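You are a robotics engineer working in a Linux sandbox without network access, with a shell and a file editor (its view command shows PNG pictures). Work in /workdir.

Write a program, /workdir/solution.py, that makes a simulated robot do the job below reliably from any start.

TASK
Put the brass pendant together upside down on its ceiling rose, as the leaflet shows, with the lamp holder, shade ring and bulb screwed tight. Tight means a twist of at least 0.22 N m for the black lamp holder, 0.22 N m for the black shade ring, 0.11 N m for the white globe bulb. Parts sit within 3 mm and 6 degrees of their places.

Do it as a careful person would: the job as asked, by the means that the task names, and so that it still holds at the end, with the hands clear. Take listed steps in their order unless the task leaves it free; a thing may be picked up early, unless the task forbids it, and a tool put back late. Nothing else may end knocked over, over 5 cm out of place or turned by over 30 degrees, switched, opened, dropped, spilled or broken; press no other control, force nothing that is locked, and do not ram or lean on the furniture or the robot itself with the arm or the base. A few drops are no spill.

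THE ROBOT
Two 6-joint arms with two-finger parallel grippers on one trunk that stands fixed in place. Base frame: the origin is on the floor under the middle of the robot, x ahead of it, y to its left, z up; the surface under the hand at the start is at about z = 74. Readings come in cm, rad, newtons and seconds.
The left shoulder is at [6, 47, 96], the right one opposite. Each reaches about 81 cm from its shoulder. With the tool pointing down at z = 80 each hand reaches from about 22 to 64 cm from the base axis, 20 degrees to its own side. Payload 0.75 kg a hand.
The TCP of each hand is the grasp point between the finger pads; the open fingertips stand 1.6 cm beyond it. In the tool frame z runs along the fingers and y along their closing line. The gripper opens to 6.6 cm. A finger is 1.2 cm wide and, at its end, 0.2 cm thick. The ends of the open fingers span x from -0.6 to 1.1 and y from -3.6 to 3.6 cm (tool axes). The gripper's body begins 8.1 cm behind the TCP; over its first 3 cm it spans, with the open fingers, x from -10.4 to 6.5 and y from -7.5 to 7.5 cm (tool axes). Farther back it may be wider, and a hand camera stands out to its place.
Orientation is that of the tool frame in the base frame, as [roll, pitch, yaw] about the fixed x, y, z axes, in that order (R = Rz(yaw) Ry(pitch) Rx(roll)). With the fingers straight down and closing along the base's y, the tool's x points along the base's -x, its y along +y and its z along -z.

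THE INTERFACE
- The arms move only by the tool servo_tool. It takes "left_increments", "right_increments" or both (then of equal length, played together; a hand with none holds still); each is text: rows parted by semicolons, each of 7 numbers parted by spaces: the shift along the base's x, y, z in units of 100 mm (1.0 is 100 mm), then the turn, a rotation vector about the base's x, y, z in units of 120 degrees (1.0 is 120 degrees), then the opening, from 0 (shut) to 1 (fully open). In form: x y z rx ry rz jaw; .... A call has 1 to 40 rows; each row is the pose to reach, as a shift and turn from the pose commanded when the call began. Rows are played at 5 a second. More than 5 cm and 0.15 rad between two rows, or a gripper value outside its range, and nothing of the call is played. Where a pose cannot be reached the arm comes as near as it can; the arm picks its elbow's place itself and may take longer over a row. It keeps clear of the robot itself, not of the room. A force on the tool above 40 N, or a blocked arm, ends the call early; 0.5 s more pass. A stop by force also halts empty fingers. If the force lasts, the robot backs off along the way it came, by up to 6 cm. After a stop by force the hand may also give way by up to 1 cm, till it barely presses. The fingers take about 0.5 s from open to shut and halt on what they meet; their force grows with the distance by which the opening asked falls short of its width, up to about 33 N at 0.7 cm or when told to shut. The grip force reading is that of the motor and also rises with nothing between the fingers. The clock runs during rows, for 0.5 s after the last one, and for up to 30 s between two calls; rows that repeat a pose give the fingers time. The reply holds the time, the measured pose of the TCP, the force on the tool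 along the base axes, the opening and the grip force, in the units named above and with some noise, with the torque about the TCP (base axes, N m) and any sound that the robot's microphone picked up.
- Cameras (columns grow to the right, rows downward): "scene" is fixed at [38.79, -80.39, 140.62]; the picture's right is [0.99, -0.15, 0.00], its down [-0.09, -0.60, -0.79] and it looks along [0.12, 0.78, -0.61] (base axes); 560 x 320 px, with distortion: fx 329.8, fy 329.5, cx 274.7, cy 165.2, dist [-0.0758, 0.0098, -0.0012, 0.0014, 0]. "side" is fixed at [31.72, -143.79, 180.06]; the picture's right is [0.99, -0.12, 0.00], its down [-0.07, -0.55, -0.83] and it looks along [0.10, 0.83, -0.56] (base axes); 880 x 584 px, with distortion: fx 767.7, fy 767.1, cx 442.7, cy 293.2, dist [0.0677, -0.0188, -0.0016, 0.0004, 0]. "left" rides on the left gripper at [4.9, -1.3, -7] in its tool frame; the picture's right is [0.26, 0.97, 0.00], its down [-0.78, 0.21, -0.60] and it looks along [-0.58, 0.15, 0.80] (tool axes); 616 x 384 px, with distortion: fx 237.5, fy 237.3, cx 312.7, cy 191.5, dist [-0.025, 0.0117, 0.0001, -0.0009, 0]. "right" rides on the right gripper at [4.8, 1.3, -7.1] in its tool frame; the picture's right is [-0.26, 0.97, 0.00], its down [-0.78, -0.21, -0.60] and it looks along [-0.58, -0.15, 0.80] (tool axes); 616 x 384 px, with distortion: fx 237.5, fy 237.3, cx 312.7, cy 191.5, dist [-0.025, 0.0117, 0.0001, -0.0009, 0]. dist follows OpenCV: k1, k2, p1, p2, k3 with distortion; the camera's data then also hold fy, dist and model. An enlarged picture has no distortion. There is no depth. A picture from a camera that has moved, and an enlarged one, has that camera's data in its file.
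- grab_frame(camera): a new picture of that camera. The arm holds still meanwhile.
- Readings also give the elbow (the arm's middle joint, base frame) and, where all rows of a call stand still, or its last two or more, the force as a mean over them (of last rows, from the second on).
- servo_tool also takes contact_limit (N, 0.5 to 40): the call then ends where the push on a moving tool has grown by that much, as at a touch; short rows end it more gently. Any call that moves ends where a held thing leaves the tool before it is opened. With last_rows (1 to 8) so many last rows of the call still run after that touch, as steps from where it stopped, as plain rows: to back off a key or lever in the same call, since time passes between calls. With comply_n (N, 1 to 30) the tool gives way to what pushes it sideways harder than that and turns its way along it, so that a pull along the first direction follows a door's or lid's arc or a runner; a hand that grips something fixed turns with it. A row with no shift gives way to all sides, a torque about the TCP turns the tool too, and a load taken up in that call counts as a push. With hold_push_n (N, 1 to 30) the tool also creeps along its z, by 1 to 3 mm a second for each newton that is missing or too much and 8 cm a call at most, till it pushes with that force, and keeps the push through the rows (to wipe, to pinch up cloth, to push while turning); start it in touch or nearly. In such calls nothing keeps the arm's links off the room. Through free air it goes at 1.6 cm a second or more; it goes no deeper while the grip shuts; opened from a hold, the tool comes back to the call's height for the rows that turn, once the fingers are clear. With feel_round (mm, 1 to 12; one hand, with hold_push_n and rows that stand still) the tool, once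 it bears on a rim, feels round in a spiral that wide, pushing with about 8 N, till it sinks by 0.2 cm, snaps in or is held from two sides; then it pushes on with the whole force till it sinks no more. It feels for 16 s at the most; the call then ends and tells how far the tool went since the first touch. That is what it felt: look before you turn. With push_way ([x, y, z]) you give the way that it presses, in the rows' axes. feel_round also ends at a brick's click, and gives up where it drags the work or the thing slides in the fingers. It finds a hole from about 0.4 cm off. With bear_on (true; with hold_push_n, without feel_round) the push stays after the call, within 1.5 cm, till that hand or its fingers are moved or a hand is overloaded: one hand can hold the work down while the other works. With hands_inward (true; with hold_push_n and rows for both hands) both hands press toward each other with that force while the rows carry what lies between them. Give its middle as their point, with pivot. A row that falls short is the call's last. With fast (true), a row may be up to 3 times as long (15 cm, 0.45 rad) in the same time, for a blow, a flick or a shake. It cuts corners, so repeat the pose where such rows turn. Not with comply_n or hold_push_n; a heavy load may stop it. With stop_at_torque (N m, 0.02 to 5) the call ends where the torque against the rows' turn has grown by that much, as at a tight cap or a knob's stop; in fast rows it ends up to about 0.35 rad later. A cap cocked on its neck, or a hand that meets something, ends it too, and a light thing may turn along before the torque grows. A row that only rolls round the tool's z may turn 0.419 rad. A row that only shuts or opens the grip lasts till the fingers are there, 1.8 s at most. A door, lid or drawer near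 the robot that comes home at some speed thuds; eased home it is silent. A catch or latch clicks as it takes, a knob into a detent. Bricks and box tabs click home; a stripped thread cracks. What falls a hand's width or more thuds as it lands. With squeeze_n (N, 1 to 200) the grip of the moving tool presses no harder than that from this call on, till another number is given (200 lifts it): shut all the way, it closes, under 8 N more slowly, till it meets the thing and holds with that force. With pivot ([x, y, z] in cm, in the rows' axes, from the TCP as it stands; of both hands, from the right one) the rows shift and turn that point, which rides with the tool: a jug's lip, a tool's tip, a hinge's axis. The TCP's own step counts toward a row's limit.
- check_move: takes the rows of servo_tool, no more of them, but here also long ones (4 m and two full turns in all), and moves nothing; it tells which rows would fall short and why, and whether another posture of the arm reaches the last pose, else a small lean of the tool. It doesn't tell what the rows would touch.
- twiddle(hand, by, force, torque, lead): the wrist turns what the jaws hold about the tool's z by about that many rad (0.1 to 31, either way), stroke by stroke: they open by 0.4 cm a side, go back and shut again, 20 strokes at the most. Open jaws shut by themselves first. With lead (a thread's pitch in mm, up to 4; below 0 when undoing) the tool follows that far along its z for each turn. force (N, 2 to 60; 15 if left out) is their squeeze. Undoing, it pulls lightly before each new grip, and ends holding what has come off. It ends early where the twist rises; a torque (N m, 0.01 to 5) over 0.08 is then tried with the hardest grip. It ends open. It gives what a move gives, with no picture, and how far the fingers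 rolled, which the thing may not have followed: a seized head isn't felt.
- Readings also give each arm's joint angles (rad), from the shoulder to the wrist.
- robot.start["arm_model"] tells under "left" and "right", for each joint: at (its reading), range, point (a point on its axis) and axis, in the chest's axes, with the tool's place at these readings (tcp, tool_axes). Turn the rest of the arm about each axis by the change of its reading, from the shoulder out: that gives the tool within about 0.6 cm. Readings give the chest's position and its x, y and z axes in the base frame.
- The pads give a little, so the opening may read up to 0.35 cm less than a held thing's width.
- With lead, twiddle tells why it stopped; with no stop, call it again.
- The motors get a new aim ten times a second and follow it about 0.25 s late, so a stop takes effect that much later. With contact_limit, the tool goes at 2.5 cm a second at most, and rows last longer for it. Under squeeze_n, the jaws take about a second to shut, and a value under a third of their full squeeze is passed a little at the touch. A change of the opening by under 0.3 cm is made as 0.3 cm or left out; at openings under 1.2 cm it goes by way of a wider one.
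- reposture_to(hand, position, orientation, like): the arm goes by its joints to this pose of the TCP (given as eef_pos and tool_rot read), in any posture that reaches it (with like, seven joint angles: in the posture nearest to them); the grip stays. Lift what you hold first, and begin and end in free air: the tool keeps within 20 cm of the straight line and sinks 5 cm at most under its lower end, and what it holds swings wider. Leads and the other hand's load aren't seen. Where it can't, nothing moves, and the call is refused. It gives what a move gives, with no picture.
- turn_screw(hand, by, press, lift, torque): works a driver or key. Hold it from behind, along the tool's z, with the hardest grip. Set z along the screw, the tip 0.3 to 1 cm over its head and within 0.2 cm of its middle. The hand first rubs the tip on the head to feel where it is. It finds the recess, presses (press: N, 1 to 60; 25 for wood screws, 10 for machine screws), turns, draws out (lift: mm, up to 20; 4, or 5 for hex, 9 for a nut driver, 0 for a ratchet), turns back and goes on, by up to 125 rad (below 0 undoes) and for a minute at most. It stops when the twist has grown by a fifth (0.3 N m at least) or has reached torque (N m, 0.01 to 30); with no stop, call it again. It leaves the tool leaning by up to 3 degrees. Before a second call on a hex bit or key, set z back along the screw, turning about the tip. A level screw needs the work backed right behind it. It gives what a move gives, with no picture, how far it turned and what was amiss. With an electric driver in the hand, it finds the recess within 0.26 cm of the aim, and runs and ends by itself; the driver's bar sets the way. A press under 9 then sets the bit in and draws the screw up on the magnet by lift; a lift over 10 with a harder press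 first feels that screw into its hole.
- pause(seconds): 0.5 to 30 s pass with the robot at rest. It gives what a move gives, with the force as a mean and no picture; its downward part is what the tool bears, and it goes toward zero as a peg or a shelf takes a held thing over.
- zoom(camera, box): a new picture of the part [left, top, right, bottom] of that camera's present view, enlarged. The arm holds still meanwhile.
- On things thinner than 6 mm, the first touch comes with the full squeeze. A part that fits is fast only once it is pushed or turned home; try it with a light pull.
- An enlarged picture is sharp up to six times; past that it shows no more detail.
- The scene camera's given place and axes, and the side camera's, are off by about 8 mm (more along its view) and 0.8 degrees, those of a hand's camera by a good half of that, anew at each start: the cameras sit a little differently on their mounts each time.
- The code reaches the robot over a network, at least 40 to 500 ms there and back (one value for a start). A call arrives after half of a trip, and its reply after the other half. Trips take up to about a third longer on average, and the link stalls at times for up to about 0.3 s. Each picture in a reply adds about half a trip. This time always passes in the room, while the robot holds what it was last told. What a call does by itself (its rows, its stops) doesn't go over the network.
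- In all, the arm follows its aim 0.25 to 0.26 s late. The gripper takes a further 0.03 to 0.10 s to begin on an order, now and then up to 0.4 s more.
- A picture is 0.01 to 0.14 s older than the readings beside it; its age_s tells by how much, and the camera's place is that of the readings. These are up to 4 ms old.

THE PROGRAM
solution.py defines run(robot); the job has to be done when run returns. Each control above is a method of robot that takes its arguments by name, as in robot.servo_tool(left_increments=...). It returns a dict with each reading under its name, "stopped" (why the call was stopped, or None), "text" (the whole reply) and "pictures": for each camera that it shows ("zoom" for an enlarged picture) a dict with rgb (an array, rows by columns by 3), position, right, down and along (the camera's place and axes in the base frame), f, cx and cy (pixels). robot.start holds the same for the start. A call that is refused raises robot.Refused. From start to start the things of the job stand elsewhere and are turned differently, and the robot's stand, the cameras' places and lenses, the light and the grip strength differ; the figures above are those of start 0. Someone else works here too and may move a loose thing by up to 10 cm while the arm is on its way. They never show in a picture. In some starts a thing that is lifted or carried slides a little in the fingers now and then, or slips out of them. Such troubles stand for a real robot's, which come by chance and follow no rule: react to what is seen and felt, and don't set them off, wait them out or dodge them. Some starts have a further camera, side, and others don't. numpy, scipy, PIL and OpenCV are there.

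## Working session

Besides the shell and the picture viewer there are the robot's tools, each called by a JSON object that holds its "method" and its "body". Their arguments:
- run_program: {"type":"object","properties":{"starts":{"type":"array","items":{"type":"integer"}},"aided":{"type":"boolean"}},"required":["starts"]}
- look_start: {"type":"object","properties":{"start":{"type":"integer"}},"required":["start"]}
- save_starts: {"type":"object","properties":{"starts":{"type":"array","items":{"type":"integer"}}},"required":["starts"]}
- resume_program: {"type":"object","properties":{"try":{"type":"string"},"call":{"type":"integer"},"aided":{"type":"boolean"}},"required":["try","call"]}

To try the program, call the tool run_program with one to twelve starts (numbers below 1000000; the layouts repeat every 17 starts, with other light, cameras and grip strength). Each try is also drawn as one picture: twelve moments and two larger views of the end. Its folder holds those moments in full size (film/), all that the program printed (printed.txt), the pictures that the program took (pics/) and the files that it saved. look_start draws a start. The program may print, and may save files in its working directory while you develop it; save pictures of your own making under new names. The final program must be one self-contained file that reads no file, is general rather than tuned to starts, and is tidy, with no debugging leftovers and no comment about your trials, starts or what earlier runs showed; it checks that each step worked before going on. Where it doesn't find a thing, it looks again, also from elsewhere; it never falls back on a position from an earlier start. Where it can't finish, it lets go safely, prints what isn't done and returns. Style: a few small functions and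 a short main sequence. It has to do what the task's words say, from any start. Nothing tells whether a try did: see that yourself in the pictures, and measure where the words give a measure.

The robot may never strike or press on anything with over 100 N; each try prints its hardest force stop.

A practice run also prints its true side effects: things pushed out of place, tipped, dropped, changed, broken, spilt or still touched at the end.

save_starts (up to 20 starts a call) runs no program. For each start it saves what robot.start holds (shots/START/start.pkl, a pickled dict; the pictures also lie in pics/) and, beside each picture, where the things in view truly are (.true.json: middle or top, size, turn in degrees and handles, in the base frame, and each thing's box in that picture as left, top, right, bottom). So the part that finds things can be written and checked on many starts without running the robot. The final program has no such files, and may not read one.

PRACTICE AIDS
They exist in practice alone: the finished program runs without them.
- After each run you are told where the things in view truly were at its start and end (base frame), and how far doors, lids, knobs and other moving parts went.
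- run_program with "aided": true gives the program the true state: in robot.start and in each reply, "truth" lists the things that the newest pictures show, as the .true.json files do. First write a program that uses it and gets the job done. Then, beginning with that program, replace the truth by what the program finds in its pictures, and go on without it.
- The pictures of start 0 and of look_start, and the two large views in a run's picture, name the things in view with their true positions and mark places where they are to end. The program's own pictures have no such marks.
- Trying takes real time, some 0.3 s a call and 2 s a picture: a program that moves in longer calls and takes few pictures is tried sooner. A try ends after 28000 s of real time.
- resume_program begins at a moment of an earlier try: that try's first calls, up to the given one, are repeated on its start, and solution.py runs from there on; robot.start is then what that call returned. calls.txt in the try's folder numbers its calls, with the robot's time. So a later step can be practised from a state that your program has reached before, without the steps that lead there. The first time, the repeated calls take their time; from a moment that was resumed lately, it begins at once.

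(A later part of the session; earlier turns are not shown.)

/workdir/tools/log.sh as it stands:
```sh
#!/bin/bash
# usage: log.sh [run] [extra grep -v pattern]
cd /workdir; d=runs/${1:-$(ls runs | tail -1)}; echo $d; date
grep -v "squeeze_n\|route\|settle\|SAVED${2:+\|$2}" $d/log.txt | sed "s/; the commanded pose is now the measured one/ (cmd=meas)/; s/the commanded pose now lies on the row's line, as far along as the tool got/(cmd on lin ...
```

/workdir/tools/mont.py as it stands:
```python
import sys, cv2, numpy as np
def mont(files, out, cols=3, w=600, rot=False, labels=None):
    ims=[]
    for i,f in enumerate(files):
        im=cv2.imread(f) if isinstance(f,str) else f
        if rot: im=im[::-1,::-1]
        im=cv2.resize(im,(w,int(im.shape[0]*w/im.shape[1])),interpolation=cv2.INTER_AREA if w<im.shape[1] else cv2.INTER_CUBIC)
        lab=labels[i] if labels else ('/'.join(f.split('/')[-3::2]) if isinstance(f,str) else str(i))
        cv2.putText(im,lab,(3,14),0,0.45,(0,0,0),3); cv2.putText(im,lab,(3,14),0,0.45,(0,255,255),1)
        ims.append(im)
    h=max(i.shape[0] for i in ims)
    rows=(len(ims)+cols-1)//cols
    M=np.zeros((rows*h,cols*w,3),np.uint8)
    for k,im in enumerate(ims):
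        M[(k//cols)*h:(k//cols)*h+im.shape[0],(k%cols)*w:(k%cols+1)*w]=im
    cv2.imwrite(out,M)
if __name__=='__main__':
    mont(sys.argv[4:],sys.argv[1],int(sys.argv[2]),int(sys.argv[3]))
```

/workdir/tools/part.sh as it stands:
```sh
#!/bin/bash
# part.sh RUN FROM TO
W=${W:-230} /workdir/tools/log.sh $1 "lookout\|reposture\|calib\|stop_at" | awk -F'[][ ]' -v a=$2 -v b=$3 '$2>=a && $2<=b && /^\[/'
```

{"method": "run_program", "body": {"starts": [74,75,76,77,78,79,80,81,82,83,84,85], "aided": true}}

```text
start 74: the program ran to its end; ended at 1086 s after 720 calls; force stops 0; side effects: none; picture: runs/033_start74/film.png
truly, at the start (base frame, cm): pendant ceiling rose middle [52.4, -11.5, 80.0], turned 0.0 degrees; small brass collar middle [51.6, 13.5, 74.8], turned -158.0 degrees; walnut sleeve middle [31.7, 6.2, 76.0], turned -137.0 degrees; wide brass boss middle [42.5, 11.6, 74.8], turned -99.0 degrees; brass dome shade middle [51.6, -40.1, 76.1], turned -137.0 degrees; red heat washer middle [32.3, -16.9, 74.4], turned 147.0 degrees; black lamp holder middle [54.3, 45.0, 76.3], turned -124.0 degrees; black shade ring middle [32.7, -30.1, 74.6], turned -93.0 degrees; white globe bulb middle [70.3, 31.2, 76.0], turned 68.0 degrees; bulb block middle [52.0, 31.0, 75.0], turned -90.0 degrees
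truly, at the end (base frame, cm): pendant ceiling rose middle [47.0, -16.5, 80.0], turned 3.0 degrees; small brass collar middle [46.9, -16.5, 78.6], turned 148.0 degrees; walnut sleeve middle [47.0, -16.6, 81.4], turned -164.0 degrees; wide brass boss middle [47.0, -16.6, 84.2], turned -127.0 degrees; brass dome shade middle [47.1, -16.6, 88.3], turned -161.0 degrees; red heat washer middle [47.0, -16.6, 86.9], turned -101.0 degrees; black lamp holder middle [47.0, -16.5, 87.3], turned 132.0 degrees; black shade ring middle [47.0, -16.5, 87.9], turned -119.0 degrees; white globe bulb middle [47.0, -16.5, 91.4], turned -31.0 degrees; bulb block middle [52.0, 31.0, 75.0], turned -90.0 degrees
The pendant is built and screwed tight.

start 75: the program ran to its end; ended at 1307 s after 758 calls; force stops 0; side effects: none; picture: runs/033_start75/film.png
truly, at the start (base frame, cm): pendant ceiling rose middle [51.5, -7.4, 80.0], turned -95.0 degrees; small brass collar middle [43.8, 23.6, 74.8], turned 153.0 degrees; walnut sleeve middle [48.7, 7.5, 76.0], turned 58.0 degrees; wide brass boss middle [60.1, 8.9, 74.8], turned 90.0 degrees; brass dome shade middle [54.0, -34.0, 76.1], turned -62.0 degrees; red heat washer middle [32.1, -15.2, 74.4], turned -114.0 degrees; black lamp holder middle [38.3, 15.2, 76.3], turned -134.0 degrees; black shade ring middle [34.3, -32.5, 74.6], turned -136.0 degrees; white globe bulb middle [65.2, 18.2, 76.0], turned -130.0 degrees; bulb block middle [52.0, 26.0, 75.0], turned -90.0 degrees
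truly, at the end (base frame, cm): pendant ceiling rose middle [43.7, -12.2, 80.0], turned -101.0 degrees; small brass collar middle [43.6, -12.2, 78.6], turned 137.0 degrees; walnut sleeve middle [43.7, -12.1, 81.4], turned 57.0 degrees; wide brass boss middle [43.7, -12.1, 84.2], turned 48.0 degrees; brass dome shade middle [43.6, -12.1, 88.3], turned -35.0 degrees; red heat washer middle [43.6, -12.1, 86.9], turned 165.0 degrees; black lamp holder middle [43.7, -12.2, 87.3], turned 169.0 degrees; black shade ring middle [43.7, -12.2, 87.9], turned 100.0 degrees; white globe bulb middle [43.7, -12.2, 91.4], turned -153.0 degrees; bulb block middle [52.0, 26.0, 75.0], turned -90.0 degrees
Setback: the collar has been moved
The pendant is built and screwed tight.

start 76: the program ran to its end; ended at 899 s after 644 calls; force stops 0; side effects: none; picture: runs/033_start76/film.png
truly, at the start (base frame, cm): pendant ceiling rose middle [36.7, 0.0, 80.0], turned 6.0 degrees; small brass collar middle [33.0, 36.9, 74.8], turned 74.0 degrees; walnut sleeve middle [54.6, -1.0, 76.0], turned 50.0 degrees; wide brass boss middle [24.0, 19.8, 74.8], turned -117.0 degrees; brass dome shade middle [41.7, -35.9, 76.1], turned 92.0 degrees; red heat washer middle [26.1, -17.1, 74.4], turned 106.0 degrees; black lamp holder middle [36.6, 21.3, 76.3], turned 153.0 degrees; black shade ring middle [27.6, -34.9, 74.6], turned -113.0 degrees; white globe bulb middle [57.7, 17.8, 76.0], turned 177.0 degrees; bulb block middle [50.3, 28.9, 75.0], turned -117.0 degrees
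truly, at the end (base frame, cm): pendant ceiling rose middle [42.0, -10.0, 80.0], turned 3.0 degrees; small brass collar middle [42.0, -10.0, 78.6], turned 164.0 degrees; walnut sleeve middle [42.0, -10.1, 81.4], turned 53.0 degrees; wide brass boss middle [42.0, -9.9, 84.2], turned -40.0 degrees; brass dome shade middle [42.0, -10.0, 88.3], turned 144.0 degrees; red heat washer middle [41.9, -10.1, 86.9], turned 55.0 degrees; black lamp holder middle [42.0, -10.0, 87.3], turned -73.0 degrees; black shade ring middle [42.0, -10.0, 87.9], turned 90.0 degrees; white globe bulb middle [42.0, -10.0, 91.4], turned -118.0 degrees; bulb block middle [50.3, 28.9, 75.0], turned -117.0 degrees
The pendant is built and screwed tight.

start 77: the program ran to its end; ended at 1573 s after 823 calls; force stops 0; side effects: none; picture: runs/033_start77/film.png
truly, at the start (base frame, cm): pendant ceiling rose middle [48.8, -7.2, 80.0], turned -170.0 degrees; small brass collar middle [30.7, 4.7, 74.8], turned 144.0 degrees; walnut sleeve middle [52.2, 9.0, 76.0], turned 69.0 degrees; wide brass boss middle [52.9, 19.4, 74.8], turned 136.0 degrees; brass dome shade middle [50.1, -31.0, 76.1], turned 162.0 degrees; red heat washer middle [32.9, -6.3, 74.4], turned 73.0 degrees; black lamp holder middle [58.8, 32.7, 76.3], turned 62.0 degrees; black shade ring middle [34.0, -25.1, 74.6], turned -177.0 degrees; white globe bulb middle [33.6, 19.3, 76.0], turned -24.0 degrees; bulb block middle [47.0, 31.0, 75.0], turned -90.0 degrees
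truly, at the end (base frame, cm): pendant ceiling rose middle [31.1, -11.5, 80.0], turned -174.0 degrees; small brass collar middle [31.2, -11.5, 78.6], turned 136.0 degrees; walnut sleeve middle [31.1, -11.4, 81.4], turned 42.0 degrees; wide brass boss middle [31.1, -11.4, 84.2], turned 100.0 degrees; brass dome shade middle [31.0, -11.6, 88.3], turned -171.0 degrees; red heat washer middle [31.1, -11.6, 86.9], turned 144.0 degrees; black lamp holder middle [31.1, -11.5, 87.3], turned -50.0 degrees; black shade ring middle [31.1, -11.5, 87.9], turned -135.0 degrees; white globe bulb middle [34.8, -13.0, 89.6], turned 36.0 degrees; bulb block middle [47.0, 31.0, 75.0], turned -90.0 degrees
Setback: the rose is not where it was
Setback: the bulb does not sit on the stem
Setback: the bulb does not show
Setback: the bulb does not show
Setback: the bulb does not show
Not done: the bulb is not on, the bulb is not tight

start 78: the program ran to its end; ended at 993 s after 705 calls; force stops 0; side effects: none; picture: runs/033_start78/film.png
truly, at the start (base frame, cm): pendant ceiling rose middle [51.5, -1.8, 80.0], turned -76.0 degrees; small brass collar middle [53.7, 34.6, 74.8], turned -80.0 degrees; walnut sleeve middle [31.3, -8.2, 76.0], turned 168.0 degrees; wide brass boss middle [55.8, 15.9, 74.8], turned -137.0 degrees; brass dome shade middle [52.4, -25.8, 76.1], turned 109.0 degrees; red heat washer middle [34.8, -24.9, 74.4], turned -93.0 degrees; black lamp holder middle [34.1, 9.8, 76.3], turned -123.0 degrees; black shade ring middle [36.2, -32.7, 74.6], turned -97.0 degrees; white globe bulb middle [35.2, 19.8, 76.0], turned 40.0 degrees; bulb block middle [52.0, 26.0, 75.0], turned -90.0 degrees
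truly, at the end (base frame, cm): pendant ceiling rose middle [35.8, -7.2, 80.0], turned -84.0 degrees; small brass collar middle [35.8, -7.2, 78.6], turned -28.0 degrees; walnut sleeve middle [35.8, -7.2, 81.4], turned -169.0 degrees; wide brass boss middle [35.7, -7.1, 84.2], turned -160.0 degrees; brass dome shade middle [35.7, -7.2, 88.3], turned 126.0 degrees; red heat washer middle [35.8, -7.3, 86.9], turned -79.0 degrees; black lamp holder middle [35.8, -7.2, 87.3], turned -150.0 degrees; black shade ring middle [35.8, -7.2, 87.9], turned -117.0 degrees; white globe bulb middle [35.8, -7.2, 91.4], turned -173.0 degrees; bulb block middle [52.0, 26.0, 75.0], turned -90.0 degrees
Setback: the sleeve has been moved
The pendant is built and screwed tight.

start 79: the program ran to its end; ended at 1105 s after 693 calls; force stops 0; side effects: none; picture: runs/033_start79/film.png
truly, at the start (base frame, cm): pendant ceiling rose middle [43.5, 0.7, 80.0], turned -87.0 degrees; small brass collar middle [59.2, 10.9, 74.8], turned -119.0 degrees; walnut sleeve middle [65.3, 31.5, 76.0], turned 139.0 degrees; wide brass boss middle [26.9, 27.3, 74.8], turned 102.0 degrees; brass dome shade middle [49.3, -39.1, 76.1], turned 23.0 degrees; red heat washer middle [47.7, -15.4, 74.4], turned -65.0 degrees; black lamp holder middle [50.7, 16.5, 76.3], turned -133.0 degrees; black shade ring middle [33.7, -22.7, 74.6], turned -117.0 degrees; white globe bulb middle [60.5, 23.7, 76.0], turned 51.0 degrees; bulb block middle [47.0, 31.0, 75.0], turned -90.0 degrees
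truly, at the end (base frame, cm): pendant ceiling rose middle [30.9, -2.4, 80.0], turned -92.0 degrees; small brass collar middle [30.9, -2.3, 78.6], turned -122.0 degrees; walnut sleeve middle [31.0, -2.5, 81.4], turned 81.0 degrees; wide brass boss middle [30.9, -2.4, 84.2], turned -140.0 degrees; brass dome shade middle [30.8, -2.5, 88.3], turned 25.0 degrees; red heat washer middle [30.8, -2.4, 86.9], turned -46.0 degrees; black lamp holder middle [30.9, -2.4, 87.3], turned 176.0 degrees; black shade ring middle [30.9, -2.4, 87.9], turned -179.0 degrees; white globe bulb middle [30.9, -2.4, 91.4], turned 130.0 degrees; bulb block middle [47.0, 31.0, 75.0], turned -90.0 degrees
Setback: the rose is not where it was
The pendant is built and screwed tight.

start 80: the program ran to its end; ended at 944 s after 647 calls; force stops 0; side effects: none; picture: runs/033_start80/film.png
truly, at the start (base frame, cm): pendant ceiling rose middle [39.1, -4.7, 80.0], turned 171.0 degrees; small brass collar middle [28.6, 27.0, 74.8], turned 157.0 degrees; walnut sleeve middle [48.7, 34.6, 76.0], turned 56.0 degrees; wide brass boss middle [50.8, 24.5, 74.8], turned -69.0 degrees; brass dome shade middle [32.4, -41.9, 76.1], turned -102.0 degrees; red heat washer middle [24.4, -23.7, 74.4], turned -82.0 degrees; black lamp holder middle [38.1, 12.1, 76.3], turned 4.0 degrees; black shade ring middle [48.6, -25.2, 74.6], turned 145.0 degrees; white globe bulb middle [22.0, 12.9, 76.0], turned 158.0 degrees; bulb block middle [42.0, 26.0, 75.0], turned -90.0 degrees; pendant leaflet middle [67.4, 2.9, 87.3], turned -87.0 degrees
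truly, at the end (base frame, cm): pendant ceiling rose middle [37.5, -7.1, 80.0], turned 170.0 degrees; small brass collar middle [37.5, -7.1, 78.6], turned -107.0 degrees; walnut sleeve middle [37.5, -7.1, 81.4], turned 35.0 degrees; wide brass boss middle [37.5, -7.2, 84.2], turned -125.0 degrees; brass dome shade middle [37.3, -7.1, 88.3], turned -31.0 degrees; red heat washer middle [37.5, -7.1, 86.9], turned -37.0 degrees; black lamp holder middle [37.5, -7.1, 87.3], turned -23.0 degrees; black shade ring middle [37.5, -7.1, 87.9], turned 56.0 degrees; white globe bulb middle [37.5, -7.1, 91.4], turned 8.0 degrees; bulb block middle [42.0, 26.0, 75.0], turned -90.0 degrees
The pendant is built and screwed tight.

start 81: the program ran to its end; ended at 1005 s after 626 calls; force stops 0; side effects: none; picture: runs/033_start81/film.png
truly, at the start (base frame, cm): pendant ceiling rose middle [39.2, -18.1, 80.0], turned 2.0 degrees; small brass collar middle [51.3, 0.9, 74.8], turned -25.0 degrees; walnut sleeve middle [58.7, 16.9, 76.0], turned 125.0 degrees; wide brass boss middle [33.8, 10.0, 74.8], turned 21.0 degrees; brass dome shade middle [47.4, -43.8, 76.1], turned 109.0 degrees; red heat washer middle [31.4, -34.1, 74.4], turned -79.0 degrees; black lamp holder middle [39.6, -1.4, 76.3], turned -83.0 degrees; black shade ring middle [26.0, -44.0, 74.6], turned -107.0 degrees; white globe bulb middle [49.6, 25.2, 76.0], turned 108.0 degrees; bulb block middle [47.0, 16.0, 75.0], turned -90.0 degrees; pendant leaflet middle [73.3, -24.6, 87.3], turned -96.0 degrees
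truly, at the end (base frame, cm): pendant ceiling rose middle [39.0, -18.4, 80.0], turned 0.0 degrees; small brass collar middle [39.0, -18.3, 78.6], turned -9.0 degrees; walnut sleeve middle [38.9, -18.4, 81.4], turned 65.0 degrees; wide brass boss middle [38.9, -18.4, 84.2], turned 9.0 degrees; brass dome shade middle [39.0, -18.5, 88.3], turned 113.0 degrees; red heat washer middle [38.9, -18.4, 86.9], turned -169.0 degrees; black lamp holder middle [39.0, -18.4, 87.3], turned -147.0 degrees; black shade ring middle [39.0, -18.4, 87.9], turned -143.0 degrees; white globe bulb middle [39.0, -18.4, 91.4], turned 92.0 degrees
The pendant is built and screwed tight.

start 82: the program ran to its end; ended at 1103 s after 730 calls; force stops 0; side effects: none; picture: runs/033_start82/film.png
truly, at the start (base frame, cm): pendant ceiling rose middle [51.6, -1.8, 80.0], turned -90.0 degrees; small brass collar middle [36.4, 22.6, 74.8], turned 45.0 degrees; walnut sleeve middle [36.7, 5.7, 76.0], turned 66.0 degrees; wide brass boss middle [54.9, 43.0, 74.8], turned 58.0 degrees; brass dome shade middle [55.6, -27.5, 76.1], turned 167.0 degrees; red heat washer middle [38.3, -19.8, 74.4], turned -88.0 degrees; black lamp holder middle [43.9, 25.2, 76.3], turned -164.0 degrees; black shade ring middle [35.0, -28.6, 74.6], turned -112.0 degrees; white globe bulb middle [32.9, 11.8, 76.0], turned -179.0 degrees; bulb block middle [52.0, 31.0, 75.0], turned -90.0 degrees
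truly, at the end (base frame, cm): pendant ceiling rose middle [37.1, -8.0, 80.0], turned -94.0 degrees; small brass collar middle [37.1, -8.0, 78.6], turned -58.0 degrees; walnut sleeve middle [37.2, -8.1, 81.4], turned 47.0 degrees; wide brass boss middle [37.1, -8.1, 84.2], turned 10.0 degrees; brass dome shade middle [37.0, -7.9, 88.3], turned 179.0 degrees; red heat washer middle [37.0, -8.1, 86.9], turned -89.0 degrees; black lamp holder middle [37.1, -8.0, 87.3], turned 69.0 degrees; black shade ring middle [37.1, -8.0, 87.9], turned -172.0 degrees; white globe bulb middle [37.1, -8.0, 91.4], turned 132.0 degrees; bulb block middle [52.0, 31.0, 75.0], turned -90.0 degrees
Setback: the sleeve has been moved
The pendant is built and screwed tight.

start 83: the program ran to its end; ended at 836 s after 624 calls; force stops 0; side effects: none; picture: runs/033_start83/film.png
truly, at the start (base frame, cm): pendant ceiling rose middle [37.8, -2.5, 80.0], turned 3.0 degrees; small brass collar middle [21.1, 13.6, 74.8], turned 34.0 degrees; walnut sleeve middle [54.9, 7.0, 76.0], turned -177.0 degrees; wide brass boss middle [29.1, 33.7, 74.8], turned -126.0 degrees; brass dome shade middle [44.7, -34.0, 76.1], turned -122.0 degrees; red heat washer middle [27.6, -28.8, 74.4], turned -112.0 degrees; black lamp holder middle [50.7, 31.2, 76.3], turned -159.0 degrees; black shade ring middle [25.4, -39.3, 74.6], turned -83.0 degrees; white globe bulb middle [52.6, -6.3, 76.0], turned 167.0 degrees; bulb block middle [42.0, 26.0, 75.0], turned -90.0 degrees; pendant leaflet middle [70.2, -3.1, 87.3], turned -95.0 degrees
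truly, at the end (base frame, cm): pendant ceiling rose middle [35.3, -5.5, 80.0], turned 0.0 degrees; small brass collar middle [35.3, -5.5, 78.6], turned 139.0 degrees; walnut sleeve middle [35.3, -5.6, 81.4], turned 153.0 degrees; wide brass boss middle [35.4, -5.5, 84.2], turned -6.0 degrees; brass dome shade middle [35.3, -5.6, 88.3], turned -133.0 degrees; red heat washer middle [35.3, -5.6, 86.9], turned -106.0 degrees; black lamp holder middle [35.3, -5.5, 87.3], turned 154.0 degrees; black shade ring middle [35.3, -5.5, 87.9], turned 146.0 degrees; white globe bulb middle [35.3, -5.5, 91.4], turned -80.0 degrees; bulb block middle [42.0, 26.0, 75.0], turned -90.0 degrees
The pendant is built and screwed tight.

start 84: the program ran to its end; ended at 922 s after 696 calls; force stops 0; side effects: none; picture: runs/033_start84/film.png
truly, at the start (base frame, cm): pendant ceiling rose middle [51.8, -3.3, 80.0], turned -87.0 degrees; small brass collar middle [44.9, 13.9, 74.8], turned -7.0 degrees; walnut sleeve middle [43.7, 33.2, 76.0], turned 24.0 degrees; wide brass boss middle [35.3, 8.3, 74.8], turned 144.0 degrees; brass dome shade middle [54.6, -23.4, 76.1], turned -90.0 degrees; red heat washer middle [32.1, -11.3, 74.4], turned -128.0 degrees; black lamp holder middle [52.1, 13.4, 76.3], turned -17.0 degrees; black shade ring middle [32.8, -28.6, 74.6], turned -64.0 degrees; white globe bulb middle [63.6, 23.2, 76.0], turned 42.0 degrees; bulb block middle [52.0, 26.0, 75.0], turned -90.0 degrees
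truly, at the end (base frame, cm): pendant ceiling rose middle [33.8, -4.8, 80.0], turned -89.0 degrees; small brass collar middle [33.8, -4.7, 78.6], turned -37.0 degrees; walnut sleeve middle [33.8, -4.8, 81.4], turned -20.0 degrees; wide brass boss middle [33.8, -4.8, 84.2], turned 130.0 degrees; brass dome shade middle [33.8, -4.8, 88.3], turned -71.0 degrees; red heat washer middle [33.9, -4.7, 86.9], turned -137.0 degrees; black lamp holder middle [33.8, -4.8, 87.3], turned 11.0 degrees; black shade ring middle [33.8, -4.8, 87.9], turned -73.0 degrees; white globe bulb middle [33.8, -4.8, 91.4], turned 118.0 degrees; bulb block middle [52.0, 26.0, 75.0], turned -90.0 degrees
The pendant is built and screwed tight.

start 85: the program ran to its end; ended at 1136 s after 697 calls; force stops 0; side effects: none; picture: runs/033_start85/film.png
truly, at the start (base frame, cm): pendant ceiling rose middle [49.1, -4.7, 80.0], turned -101.0 degrees; small brass collar middle [43.0, 29.5, 74.8], turned -169.0 degrees; walnut sleeve middle [53.5, 38.1, 76.0], turned 104.0 degrees; wide brass boss middle [30.4, 1.9, 74.8], turned -114.0 degrees; brass dome shade middle [54.3, -35.0, 76.1], turned -168.0 degrees; red heat washer middle [33.2, -22.5, 74.4], turned -59.0 degrees; black lamp holder middle [45.4, 12.5, 76.3], turned -36.0 degrees; black shade ring middle [35.1, -31.6, 74.6], turned -104.0 degrees; white globe bulb middle [36.1, 19.0, 76.0], turned 86.0 degrees; bulb block middle [52.0, 26.0, 75.0], turned -90.0 degrees
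truly, at the end (base frame, cm): pendant ceiling rose middle [43.5, -12.5, 80.0], turned -103.0 degrees; small brass collar middle [43.4, -12.5, 78.6], turned 102.0 degrees; walnut sleeve middle [43.4, -12.5, 81.4], turned 7.0 degrees; wide brass boss middle [43.4, -12.5, 84.2], turned -173.0 degrees; brass dome shade middle [43.5, -12.6, 88.3], turned -149.0 degrees; red heat washer middle [45.3, -17.9, 77.5], turned -40.0 degrees; black lamp holder middle [43.5, -12.5, 87.3], turned -42.0 degrees; black shade ring middle [35.1, -31.6, 74.6], turned -104.0 degrees; white globe bulb middle [36.1, 19.0, 76.0], turned 86.0 degrees; bulb block middle [52.0, 26.0, 75.0], turned -90.0 degrees
Setback: the rose is not where it was
Setback: the washer slipped out of the fingers
Setback: the washer does not show
Setback: the washer does not show
Setback: the washer does not show
Not done: the washer is not on, the ring is not on, the bulb is not on, the ring is not tight, the bulb is not tight
```

```bash
cd /workdir; cp solution.py tmp/sol_033.py; python3 tools/brief.py 033_start77 033_start85 | cut -c1-260
```

```text
== 033_start77
51 washer:R0
80 rose:R12 slid [-9.04 -1.68 0.] [12.9, 4.6, 0.2] 0.97 slid [-1.75 1.23 0.] [9.7, 1.4, -4.0] 0.97 slid [-0.36 0.47 0.] [9.7, 1.4, -4.0] 0.97 slid [-0.36 0.47 0.] [9.7, 1.4, -4.0] 0.97 ERR rose [0.86 -0.92 0.17]
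99 collar:R12
!! 119 the rose is not where it was
181 collar:R12 d[-0.07 -0.11 -0.68]
223 sleeve:L22 d[-0. -0.09 -0.86]
271 boss:L22 d[0.03 0.04 -0.64] dn0.41
303 holder:L31 d[-0.04 0.15 -0.37] d[-0. 0.03 -0.39] <<STOP:stopped in row 3 (left hand): it sank and bears again, or is held>> d[0.02 -0.02 -0.83] r0 5 r0 10 r3 15 r0 20 r2 25 r2 26 r4 T[.23 .24 .31 .33 .3 .43 .42] F[2.0 1.3 11.4] yaw -173.0
421 shade:R0 d[0.03 0.16 -0.71] S(0.81 1.00 z0.25)
462 washer:R0 d[-0.04 -0.03 -0.85]
502 ring:R-22 d[0.02 -0. -0.81] r0 5 r2 10 r4 15 r3 19 r4 T[.09 .11 .2 .25 .27 .26 .29 .37 .38 .42] F[1.7 3.0 9.2] yaw -174.0
615 bulb:L-20 d[0.11 -0.01 -0.23] d[0.52 -0.04 -0.51] S(0.24 0.82 z0.03) ERR bulb [-3.37 1.51 2.93]
!! 659 the bulb does not sit on the stem S(0.23 0.43 z-0.03) ERR bulb [-3.88 1.28 2.87]
!! 711 the bulb does not show S(0.23 0.45 z-0.05) ERR bulb [-3.82 1.21 2.85]
!! 766 the bulb does not show S(0.26 0.45 z0.01) ERR bulb [-3.85 1.11 2.91]
!! 819 the bulb does not show
== 033_start85
51 washer:R0
82 rose:L40
!! 87 the rose is not where it was
137 rose:R12 slid [-6.06 -0.37 0.] [11.2, 2.9, 0.0] 0.99 slid [-1.39 1.55 0.] [10.2, 0.3, -4.1] 0.99 slid [-0.37 0.76 0.] [10.2, 0.3, -4.1] 0.99 slid [-0.37 0.76 0.] [10.2, 0.3, -4.1] 0.99 ERR rose [0.36 -0.93 0.1]
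155 collar:L0
189 collar:R0 d[-0.06 -0.03 -0.72]
233 sleeve:L0
265 sleeve:R0 d[0.03 -0.1 -0.89]
307 boss:R0 d[-0.01 -0.13 -0.9]
354 holder:R40 d[0.05 0.06 -0.74] r5 5 r3 10 r1 15 r0 20 r3 25 r0 25 r1 T[.11 .16 .16 .24 .23 .33 .39 .43] F[-0.7 -1.1 14.1] yaw -103.0
478 shade:R0 d[0.08 -0. -0.72]
518 washer:R0 <<STOP:stopped in row 20 (right hand): the held thing left the tool; the>>
!! 533 the washer slipped out of the fingers S(0.32 0.00 z-0.13) ERR washer [-1.97 5.55 9.22]
!! 586 the washer does not show S(0.33 0.00 z-0.13) ERR washer [-1.99 5.54 9.22]
!! 641 the washer does not show S(0.30 0.00 z-0.12) ERR washer [-1.96 5.56 9.23]
!! 694 the washer does not show
```

```bash
cd /workdir && python3 tools/brief.py 033 | grep -E "==|!!|T\[|feel|dn|ERR|<<" | sed 's/ slid \[[^]]*\] \[[^]]*\] [0-9.]*//g' | cut -c1-210 | grep -v "^$" | head -80
```

```text
== 033_start74
261 holder:R0 d[-0.05 -0.03 -0.66] r1 5 r1 10 r2 15 r2[-0.03 0.01 0.29] 20 r4 25 r1 25 r2 T[.2 .27 .29 .41 .4 .43] F[0.5 -0.5 13.2] yaw 4.0
474 ring:R0 d[0.03 -0.04 -0.85] r1 5 r1 10 r1 15 r2 19 r3 T[.02 .11 .19 .27 .29 .32 .33 .37 .36 .48] F[2.2 1.0 11.9] yaw 4.0
613 bulb:R-25 d[-0.03 -0.03 -0.67] r2 5 r0 10 r1 15 r2 19 r2[-0.03 0.03 0.3] T[.13 .14 .12 .17 .41] F[3.0 1.0 6.0] yaw 3.0
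== 033_start75
!! 107 the collar has been moved
310 holder:R40 d[-0.08 -0.06 -0.64] r0 5 r5 10 r1 15 r2 20 r2 25 r0 25 r1 T[.23 .34 .4 .49] F[1.5 -0.1 14.8] yaw -101.0
515 ring:R0 d[0.05 -0.01 -0.76] S(0.65 0.90 z0.02) r0 5 r0 10 r1 15 r0 20 r2[0.13 0. 0.28] T[.25 .19 .03 .14 .24 .29 .32 .36 .41] F[1.7 0.3 13.2] yaw -101.0
647 bulb:R-38 d[-0.01 -0.05 -0.77] r0 5 r3 10 r2 15 r1 19 r2 T[.07 .11 .14 .14 .16 .16 .16 .4] F[-0.9 -1.7 5.8] yaw -101.0
== 033_start76
51 rose:R12 ERR rose [-0.64 -0.15 0.05]
211 holder:L-40 d[-0.04 -0.03 -0.64] r0 5 r1 10 r2 15 r0 20 r2 25 r4 25 r0 T[.18 .18 .23 .26 .3 .34 .4 .47] F[3.2 2.7 13.3] yaw 5.0
416 ring:R-12 d[-0.02 -0.04 -0.71] r0 5 r2 10 r3 15 r2 20 r3 T[.22 .29 .33 .33 .33 .38 .43] F[1.9 1.9 13.1] yaw 4.0
528 bulb:L-33 d[0.12 -0.07 -0.68] r2 5 r2 10 r5[0.02 0.01 0.28] 15 r4 19 r0 T[.15 .12 .17 .17 .18 .35] F[-0.1 -1.6 6.8] yaw 3.0
== 033_start77
80 rose:R12 ERR rose [0.86 -0.92 0.17]
!! 119 the rose is not where it was
271 boss:L22 d[0.03 0.04 -0.64] dn0.41
303 holder:L31 d[-0.04 0.15 -0.37] d[-0. 0.03 -0.39] <<STOP:stopped in row 3 (left hand): it sank and bears again, or is held>> d[0.02 -0.02 -0.83] r0 5 r0 10 r3 15 r0 20 r2 25 r2 26 r4 T[.23 .24 .31 .33 .3 .43
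502 ring:R-22 d[0.02 -0. -0.81] r0 5 r2 10 r4 15 r3 19 r4 T[.09 .11 .2 .25 .27 .26 .29 .37 .38 .42] F[1.7 3.0 9.2] yaw -174.0
615 bulb:L-20 d[0.11 -0.01 -0.23] d[0.52 -0.04 -0.51] S(0.24 0.82 z0.03) ERR bulb [-3.37 1.51 2.93]
!! 659 the bulb does not sit on the stem S(0.23 0.43 z-0.03) ERR bulb [-3.88 1.28 2.87]
!! 711 the bulb does not show S(0.23 0.45 z-0.05) ERR bulb [-3.82 1.21 2.85]
!! 766 the bulb does not show S(0.26 0.45 z0.01) ERR bulb [-3.85 1.11 2.91]
!! 819 the bulb does not show
== 033_start78
!! 54 the sleeve has been moved
197 sleeve:R0 d[0.03 0.04 0.19] d[0.11 -0.1 0.03] feel d[0.08 0.11 -6.35]
278 holder:R22 d[0.03 0.06 -0.75] r1 5 r2 10 r4 15 r2 20 r2 25 r3 25 r3 T[.21 .41 .46 .48] F[3.0 2.5 14.3] yaw -83.0
484 ring:R0 d[0.01 -0.05 -0.76] r0 5 r5 10 r3 15 r3 19 r2 T[.22 .3 .3 .32 .36 .39 .41] F[0.6 0.0 14.6] yaw -83.0
593 bulb:L-16 d[0.02 -0.02 -0.76] r0 5 r2 10 r3 15 r2 19 S(0.72 1.00 z-0.21) r3 T[.14 .13 .2 .16 .21] F[-0.7 -1.0 5.8] yaw -84.0
== 033_start79
!! 55 the rose is not where it was
105 rose:R12 ERR rose [0.78 -0.95 0.03]
255 holder:L12 d[-0.04 0.05 -0.71] r1 5 r2 10 r0 15 r1 20 r1 25 r2 25 r2 T[.03 .07 .1 .15 .15 .21 .25 .26 .29 .35 .32 .33 .33 .32 .34 .24 .27 .23 .27 .27 .36 .37 .37] F[2.4 1.4 9.8] yaw -92.0
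472 ring:R0 d[-0.06 -0.02 -0.67] r0 5 r1 10 r2 15 r0 19 r3 T[.09 .11 .18 .23 .27 .27 .31 .32 .43 .43] F[2.4 1.7 15.5] yaw -92.0
579 bulb:L-40 d[-0.04 0.02 -0.67] r0 5 r2 10 r3 15 r3 19 r5 T[.13 .14 .15 .19 .16 .29] F[1.1 0.0 4.8] yaw -92.0
== 033_start80
204 holder:L22 d[0.13 -0.1 -0.6] r0 5 r0 10 r2 15 r2 20 r2 25 r2 25 r0 T[.25 .37 .42 .45] F[0.6 0.2 14.1] yaw 171.0
413 ring:R0 d[-0.04 -0.03 -0.82] r0 5 r0 10 r2 15 r9 20 r1 20 r2 T[-.0 .09 .11 .18 .24 .3 .27 .34 .37 .43] F[-0.2 -0.1 14.5] yaw 171.0
535 bulb:L-40 d[0.05 0.09 -0.64] r0 5 r2 10 r3 15 r2 19 S(0.81 1.00 z-0.23) r2 T[.1 .08 .1 .11 .14 .17 .15 .16 .36] F[2.4 2.7 7.4] yaw 170.0
== 033_start81
205 holder:R12 d[0.04 0.01 -0.68] r0 5 r3 10 r0 15 r3 20 r3 25 r0 26 r3 T[.28 .28 .37 .43 .46] F[2.8 0.8 15.4] yaw 1.0
406 ring:R-12 d[-0.04 0.04 -0.86] r0 5 r2 10 r3 15 r0 20 r3 20 r0 T[.11 .17 .2 .25 .28 .32 .37 .37 .47] F[1.9 1.0 12.2] yaw 1.0
515 bulb:L-16 d[0.1 -0.06 -0.71] r0 5 r4 10 r2 15 r2 19 r3 T[.09 .11 .09 .19 .17 .19] F[-0.6 -0.2 1.5] yaw 0.0
== 033_start82
!! 54 the sleeve has been moved
134 rose:L31 ERR rose [0.82 0.44 -0.02]
250 boss:L22 d[-0.15 0.05 -0.01] d[-0.07 -0.04 0.37] <<STOP:stopped in row 3 (left hand): it sank and bears again, or is held>> d[0.04 -0.14 -2.81]
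285 holder:L22 d[-0.07 0.03 -0.71] r0 5 r2 10 r2 15 r0 20 r5 25 r0 26 r3 T[.15 .21 .21 .23 .25 .33 .34 .41 .46] F[5.3 4.5 16.3] yaw -94.0
503 ring:R0 d[0.08 -0.04 -0.72] r2 5 r2 10 r2 15 r0 20 r2 20 r0 T[.24 .25 .26 .29 .28 .18 .0 .08 .22 .33 .33 .38 .42] F[1.1 1.1 9.2] yaw -94.0
622 bulb:L-40 d[0.02 -0.04 -0.78] r1 5 r1[0.02 0.04 0.27] 10 r3 15 r0 19 r2 T[.14 .15 .14 .14 .16 .37] F[-1.1 -1.9 4.0] yaw -94.0
== 033_start83
198 holder:L22 d[0.03 -0. -0.63] r1 5 r1 10 r0 15 r1 20 r1 25 r3 25 r2 T[.22 .38 .46 .4] F[2.3 1.8 14.4] yaw 1.0
397 ring:R-12 d[-0.03 -0.01 -0.94] r0 5 r0 10 r2 15 r3 20 r3 20 r0 T[-.06 -.05 .22 .27 .29 .32 .37 .41] F[3.9 5.2 15.6] yaw 1.0
516 bulb:R-40 d[-0. 0.08 -0.65] r0 5 r1 10 r3 15 r3 19 r2 T[.14 .13 .18 .2 .25] F[0.5 -1.3 5.4] yaw 0.0
== 033_start84
114 rose:R-22 ERR rose [0.5 -1.08 0.08]
274 holder:L12 d[-0. 0.07 -0.73] r1 5 r0 10 r5 15 r3 20 r2 25 r2 30 r2 30 r3 T[.3 .4 .4] F[2.3 2.9 14.8] yaw -89.0
487 ring:R0 d[-0.01 -0.11 -0.87] r0 5 r1 10 r0 15 r2 19 r0 T[.08 .12 .22 .24 .3 .31 .34 .35 .41] F[-1.0 -2.4 11.9] yaw -90.0
590 bulb:L-31 d[-0.03 0.04 -0.66] r1 5 r0 10 r2 15 r2 19 r3 T[.16 .21 .39] F[2.1 2.4 8.9] yaw -89.0
== 033_start85
!! 87 the rose is not where it was
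137 rose:R12 ERR rose [0.36 -0.93 0.1]
354 holder:R40 d[0.05 0.06 -0.74] r5 5 r3 10 r1 15 r0 20 r3 25 r0 25 r1 T[.11 .16 .16 .24 .23 .33 .39 .43] F[-0.7 -1.1 14.1] yaw -103.0
518 washer:R0 <<STOP:stopped in row 20 (right hand): the held thing left the tool; the>>
!! 533 the washer slipped out of the fingers S(0.32 0.00 z-0.13) ERR washer [-1.97 5.55 9.22]
!! 586 the washer does not show S(0.33 0.00 z-0.13) ERR washer [-1.99 5.54 9.22]
!! 641 the washer does not show S(0.30 0.00 z-0.12) ERR washer [-1.96 5.56 9.23]
!! 694 the washer does not show
```

```bash
cd /workdir && bash tools/part.sh 033_start77 615 660 | grep -v "route\|SAVED" | cut -c1-260; ls runs/033_start77/fit_06[3-5]*; python3 tools/mont.py tmp/m.png 3 420 runs/033_start77/fit_06[2-5]*
```

```text
[615 1025s] seated ring 0.771 1.0 [ 0.01 -0.03 -0.03] 0.53
[615 1025s] vs truth ring [ 0.09 -0.11 0.07] tilt 0.5/0
[615 1025s] FETCH bulb 8.107
[615 1025s] TAKE bulb left [32.64 20.59 76.62] z [ 0.07 -0.45 -0.89] x [ 0.73 -0.58 0.35]
[621 1038s] vs truth bulb [0.07 0. 0. ] tilt 78.0/78
[628 1047s] lower [0.07 0.03 0.03] [ 0.15 -0.16 0.28] [ 2.55 2.1 1.61 1.26 0.78 0.33 -0.03] 2.9
[632 1051s] vs truth bulb [ 0.09 0.03 -0.01] tilt 80.3/79
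[632 1051s] hold [ 4.35 -0.11 3.09] [-58.03 0.77] 4.25
[632 1051s] MOUNT bulb
[638 1065s] vs truth bulb [ 0.35 -0.04 0.02] tilt 1.0/9
[638 1065s] hold [ 4.83 -0.06 3.15] [-58.42 1.76] 4.17
[639 1065s] vs truth rose [ 0.17 -0.09 0.05] tilt 0.0/0
[640 1065s] vs truth rose [ 0.18 -0.08 0.05] tilt 0.0/0
[654 1082s] lower [-0.16 -0.01 -0.52] [ 0.16 -0.54 -0.41] [2.54 2.39 2.33 1.97 1.7 1.48 1.43 1.31 0.99 0.84 0.57 0.55 0.53 0.52] 9.1
[654 1082s] depth [ 0.11 -0.01 -0.23] [-1.2, 4.4, 9.1] bulb [31.1, -11.5, 93.0] yaw 62.0 tilt 9 | rose [31.1, -11.5, 80.0] yaw -174.0 tilt 0
[655 1087s] depth [ 0.52 -0.04 -0.51] [2.4, 1.2, 6.0] bulb [31.4, -11.5, 92.7] yaw 62.0 tilt 8 | rose [31.1, -11.5, 80.0] yaw -174.0 tilt 0
[655 1087s] down [ 0.43 -0.01 0.04] [2.4, 1.2, 6.0] bulb [31.4, -11.5, 92.7] yaw 62.0 tilt 8 | rose [31.1, -11.5, 80.0] yaw -174.0 tilt 0
[659 1092s] seated bulb 0.241 0.822 [0.13 0.08 0.03] 0.425
[659 1092s] vs truth bulb [-3.37 1.51 2.93] tilt 0.4/128
[659 1092s] TROUBLE the bulb does not sit on the stem
runs/033_start77/fit_0632_bulb_71.jpg
runs/033_start77/fit_0638_bulb_72.jpg
runs/033_start77/fit_0639_x_73.jpg
runs/033_start77/fit_0640_holder_74.jpg
runs/033_start77/fit_0659_bulb_75.jpg
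```

View /workdir/tmp/m.png

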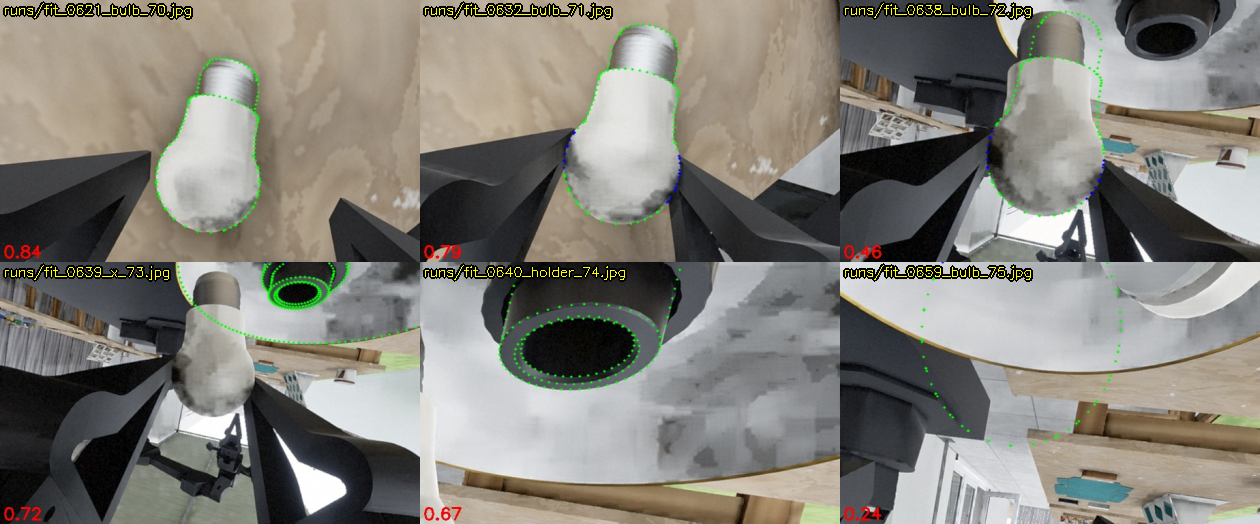

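```bash
cd /workdir && bash tools/part.sh 033_start85 518 590 | grep -v "route\|SAVED\|leaflet\|block\|boss\|sleeve\|collar" | cut -c1-240; ls runs/033_start85/pics | sed -n '1,1000p' | tail -50 | grep png | tr '\n' ' '; cat tools/slips.py | head -20; python3 tools/slips.py 2>&1 | tail -20 | cut -c1-200
```

```text
[518 746s] seated shade 0.886 1.0 [0.07 0.04 0.07] 0.079
[518 746s] vs truth shade [-0.05 0.38 0. ] tilt 0.1/0
[518 746s] FETCH washer 0.337
[518 746s] TAKE washer right [ 38.9 -40.2 75.72] z [ 0. -0. -1.] x [-0.97 -0.25 -0. ]
[522 752s] vs truth washer [ 0.02 0.16 -0.08] tilt 0.0/0
[529 759s] lower [ 0.07 -0.05 -0.07] [ 0.07 -0.3 0.01] [2.26 1.81 1.44 1.15 0.75 0.47 0.07] 3.1
[532 762s] vs truth washer [-0.03 0.17 -0.03] tilt 1.1/1
[532 762s] hold [0.23 0.05 1.68] [ 0.2 -0.2] 5.15
[532 762s] MOUNT washer
[533 767s] > right {} STOP:row 20 (right hand): the held thing left the tool (cmd=meas) ['heard: thud'] [42.96, -15.77, 96.59] F [-2.0, -2.5, -0.8] M [0.14, -0.05, 0.05] open 0.0 10.9
[533 767s] TROUBLE the washer slipped out of the fingers
[582 842s] vs truth rose [-0.09 0.16 0.05] tilt 0.0/0
[582 842s] vs truth holder [-0.09 0.16 -0. ] tilt 0.0/0
[582 842s] vs truth shade [-0.09 0.26 -0.04] tilt 0.0/0
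[582 842s] vs truth bulb [-0.07 0.13 -0.02] tilt 78.0/78
[582 842s] vs truth ring [-0.12 0.15 -0.01] tilt 0.0/0
[585 877s] seated washer 0.318 0.0 [-0.08 -0.01 -0.13] 0.201
[585 877s] vs truth washer [-1.97 5.55 9.22] tilt 0.2/32
[586 877s] TROUBLE the washer does not show
690_right.png 695_left.png 697_left.png 699_left.png 701_left.png 704_left.png 706_left.png 708_left.png 710_left.png 712_left.png 714_left.png 716_left.png 718_right.png 721_right.png 723_right.png 725_right.png 728_right.png 730_right.png 732_right.png 734_right.png 736_right.png 738_right.png 740_right.png 744_zoom.png 745_right.png import glob,re,os
for f in sorted(glob.glob('/workdir/runs/*/log.txt')):
    L=open(f).read().split('\n')
    n=sum('TAKE' in l and 'rose' not in l for l in L)
    out=[]
    V=lambda l:(re.findall(r'\[[-\d., ]*\]',l)+[''])[0]
    for i,l in enumerate(L):
        if 'left the tool' in l and 'TROUBLE' not in l:
            name=[x for x in L[:i] if 'TAKE' in x]
            name=name[-1].split()[3] if name else '?'
            after=[x for x in L[i:i+40] if 'vs truth '+name in x]
            tk=[x for x in L[i:i+60] if 'TAKE '+name in x]
            out.append(' '.join((l.split(']')[0][1:],name,V(l),after[0].split()[-1] if after else '', V(tk[0]) if tk else '')))
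    if n>1 or out: print(f.split('/')[3],n,*out,sep=' | ')
027_start71 | 11
027_start72 | 12 | 378 595s shade [55.86, -40.9, 87.77] 0.0/0 [ 54.54 -39.95  78.06]
027_start73 | 9
029_start70 | 0 | 625 844s ? [48.04, -19.19, 88.21]  
031_start64 | 4
031_start66 | 5 | 158 324s collar [36.28, 13.63, 86.36] 0.0/0 [36.79 15.57 75.92]
031_start70 | 19
032_start70 | 7
033_start74 | 11
033_start75 | 12
033_start76 | 8
033_start77 | 10
033_start78 | 10
033_start79 | 8
033_start80 | 8
033_start81 | 9
033_start82 | 10
033_start83 | 8
033_start84 | 10
033_start85 | 9 | 533 767s washer [42.96, -15.77, 96.59] 0.2/32 
```

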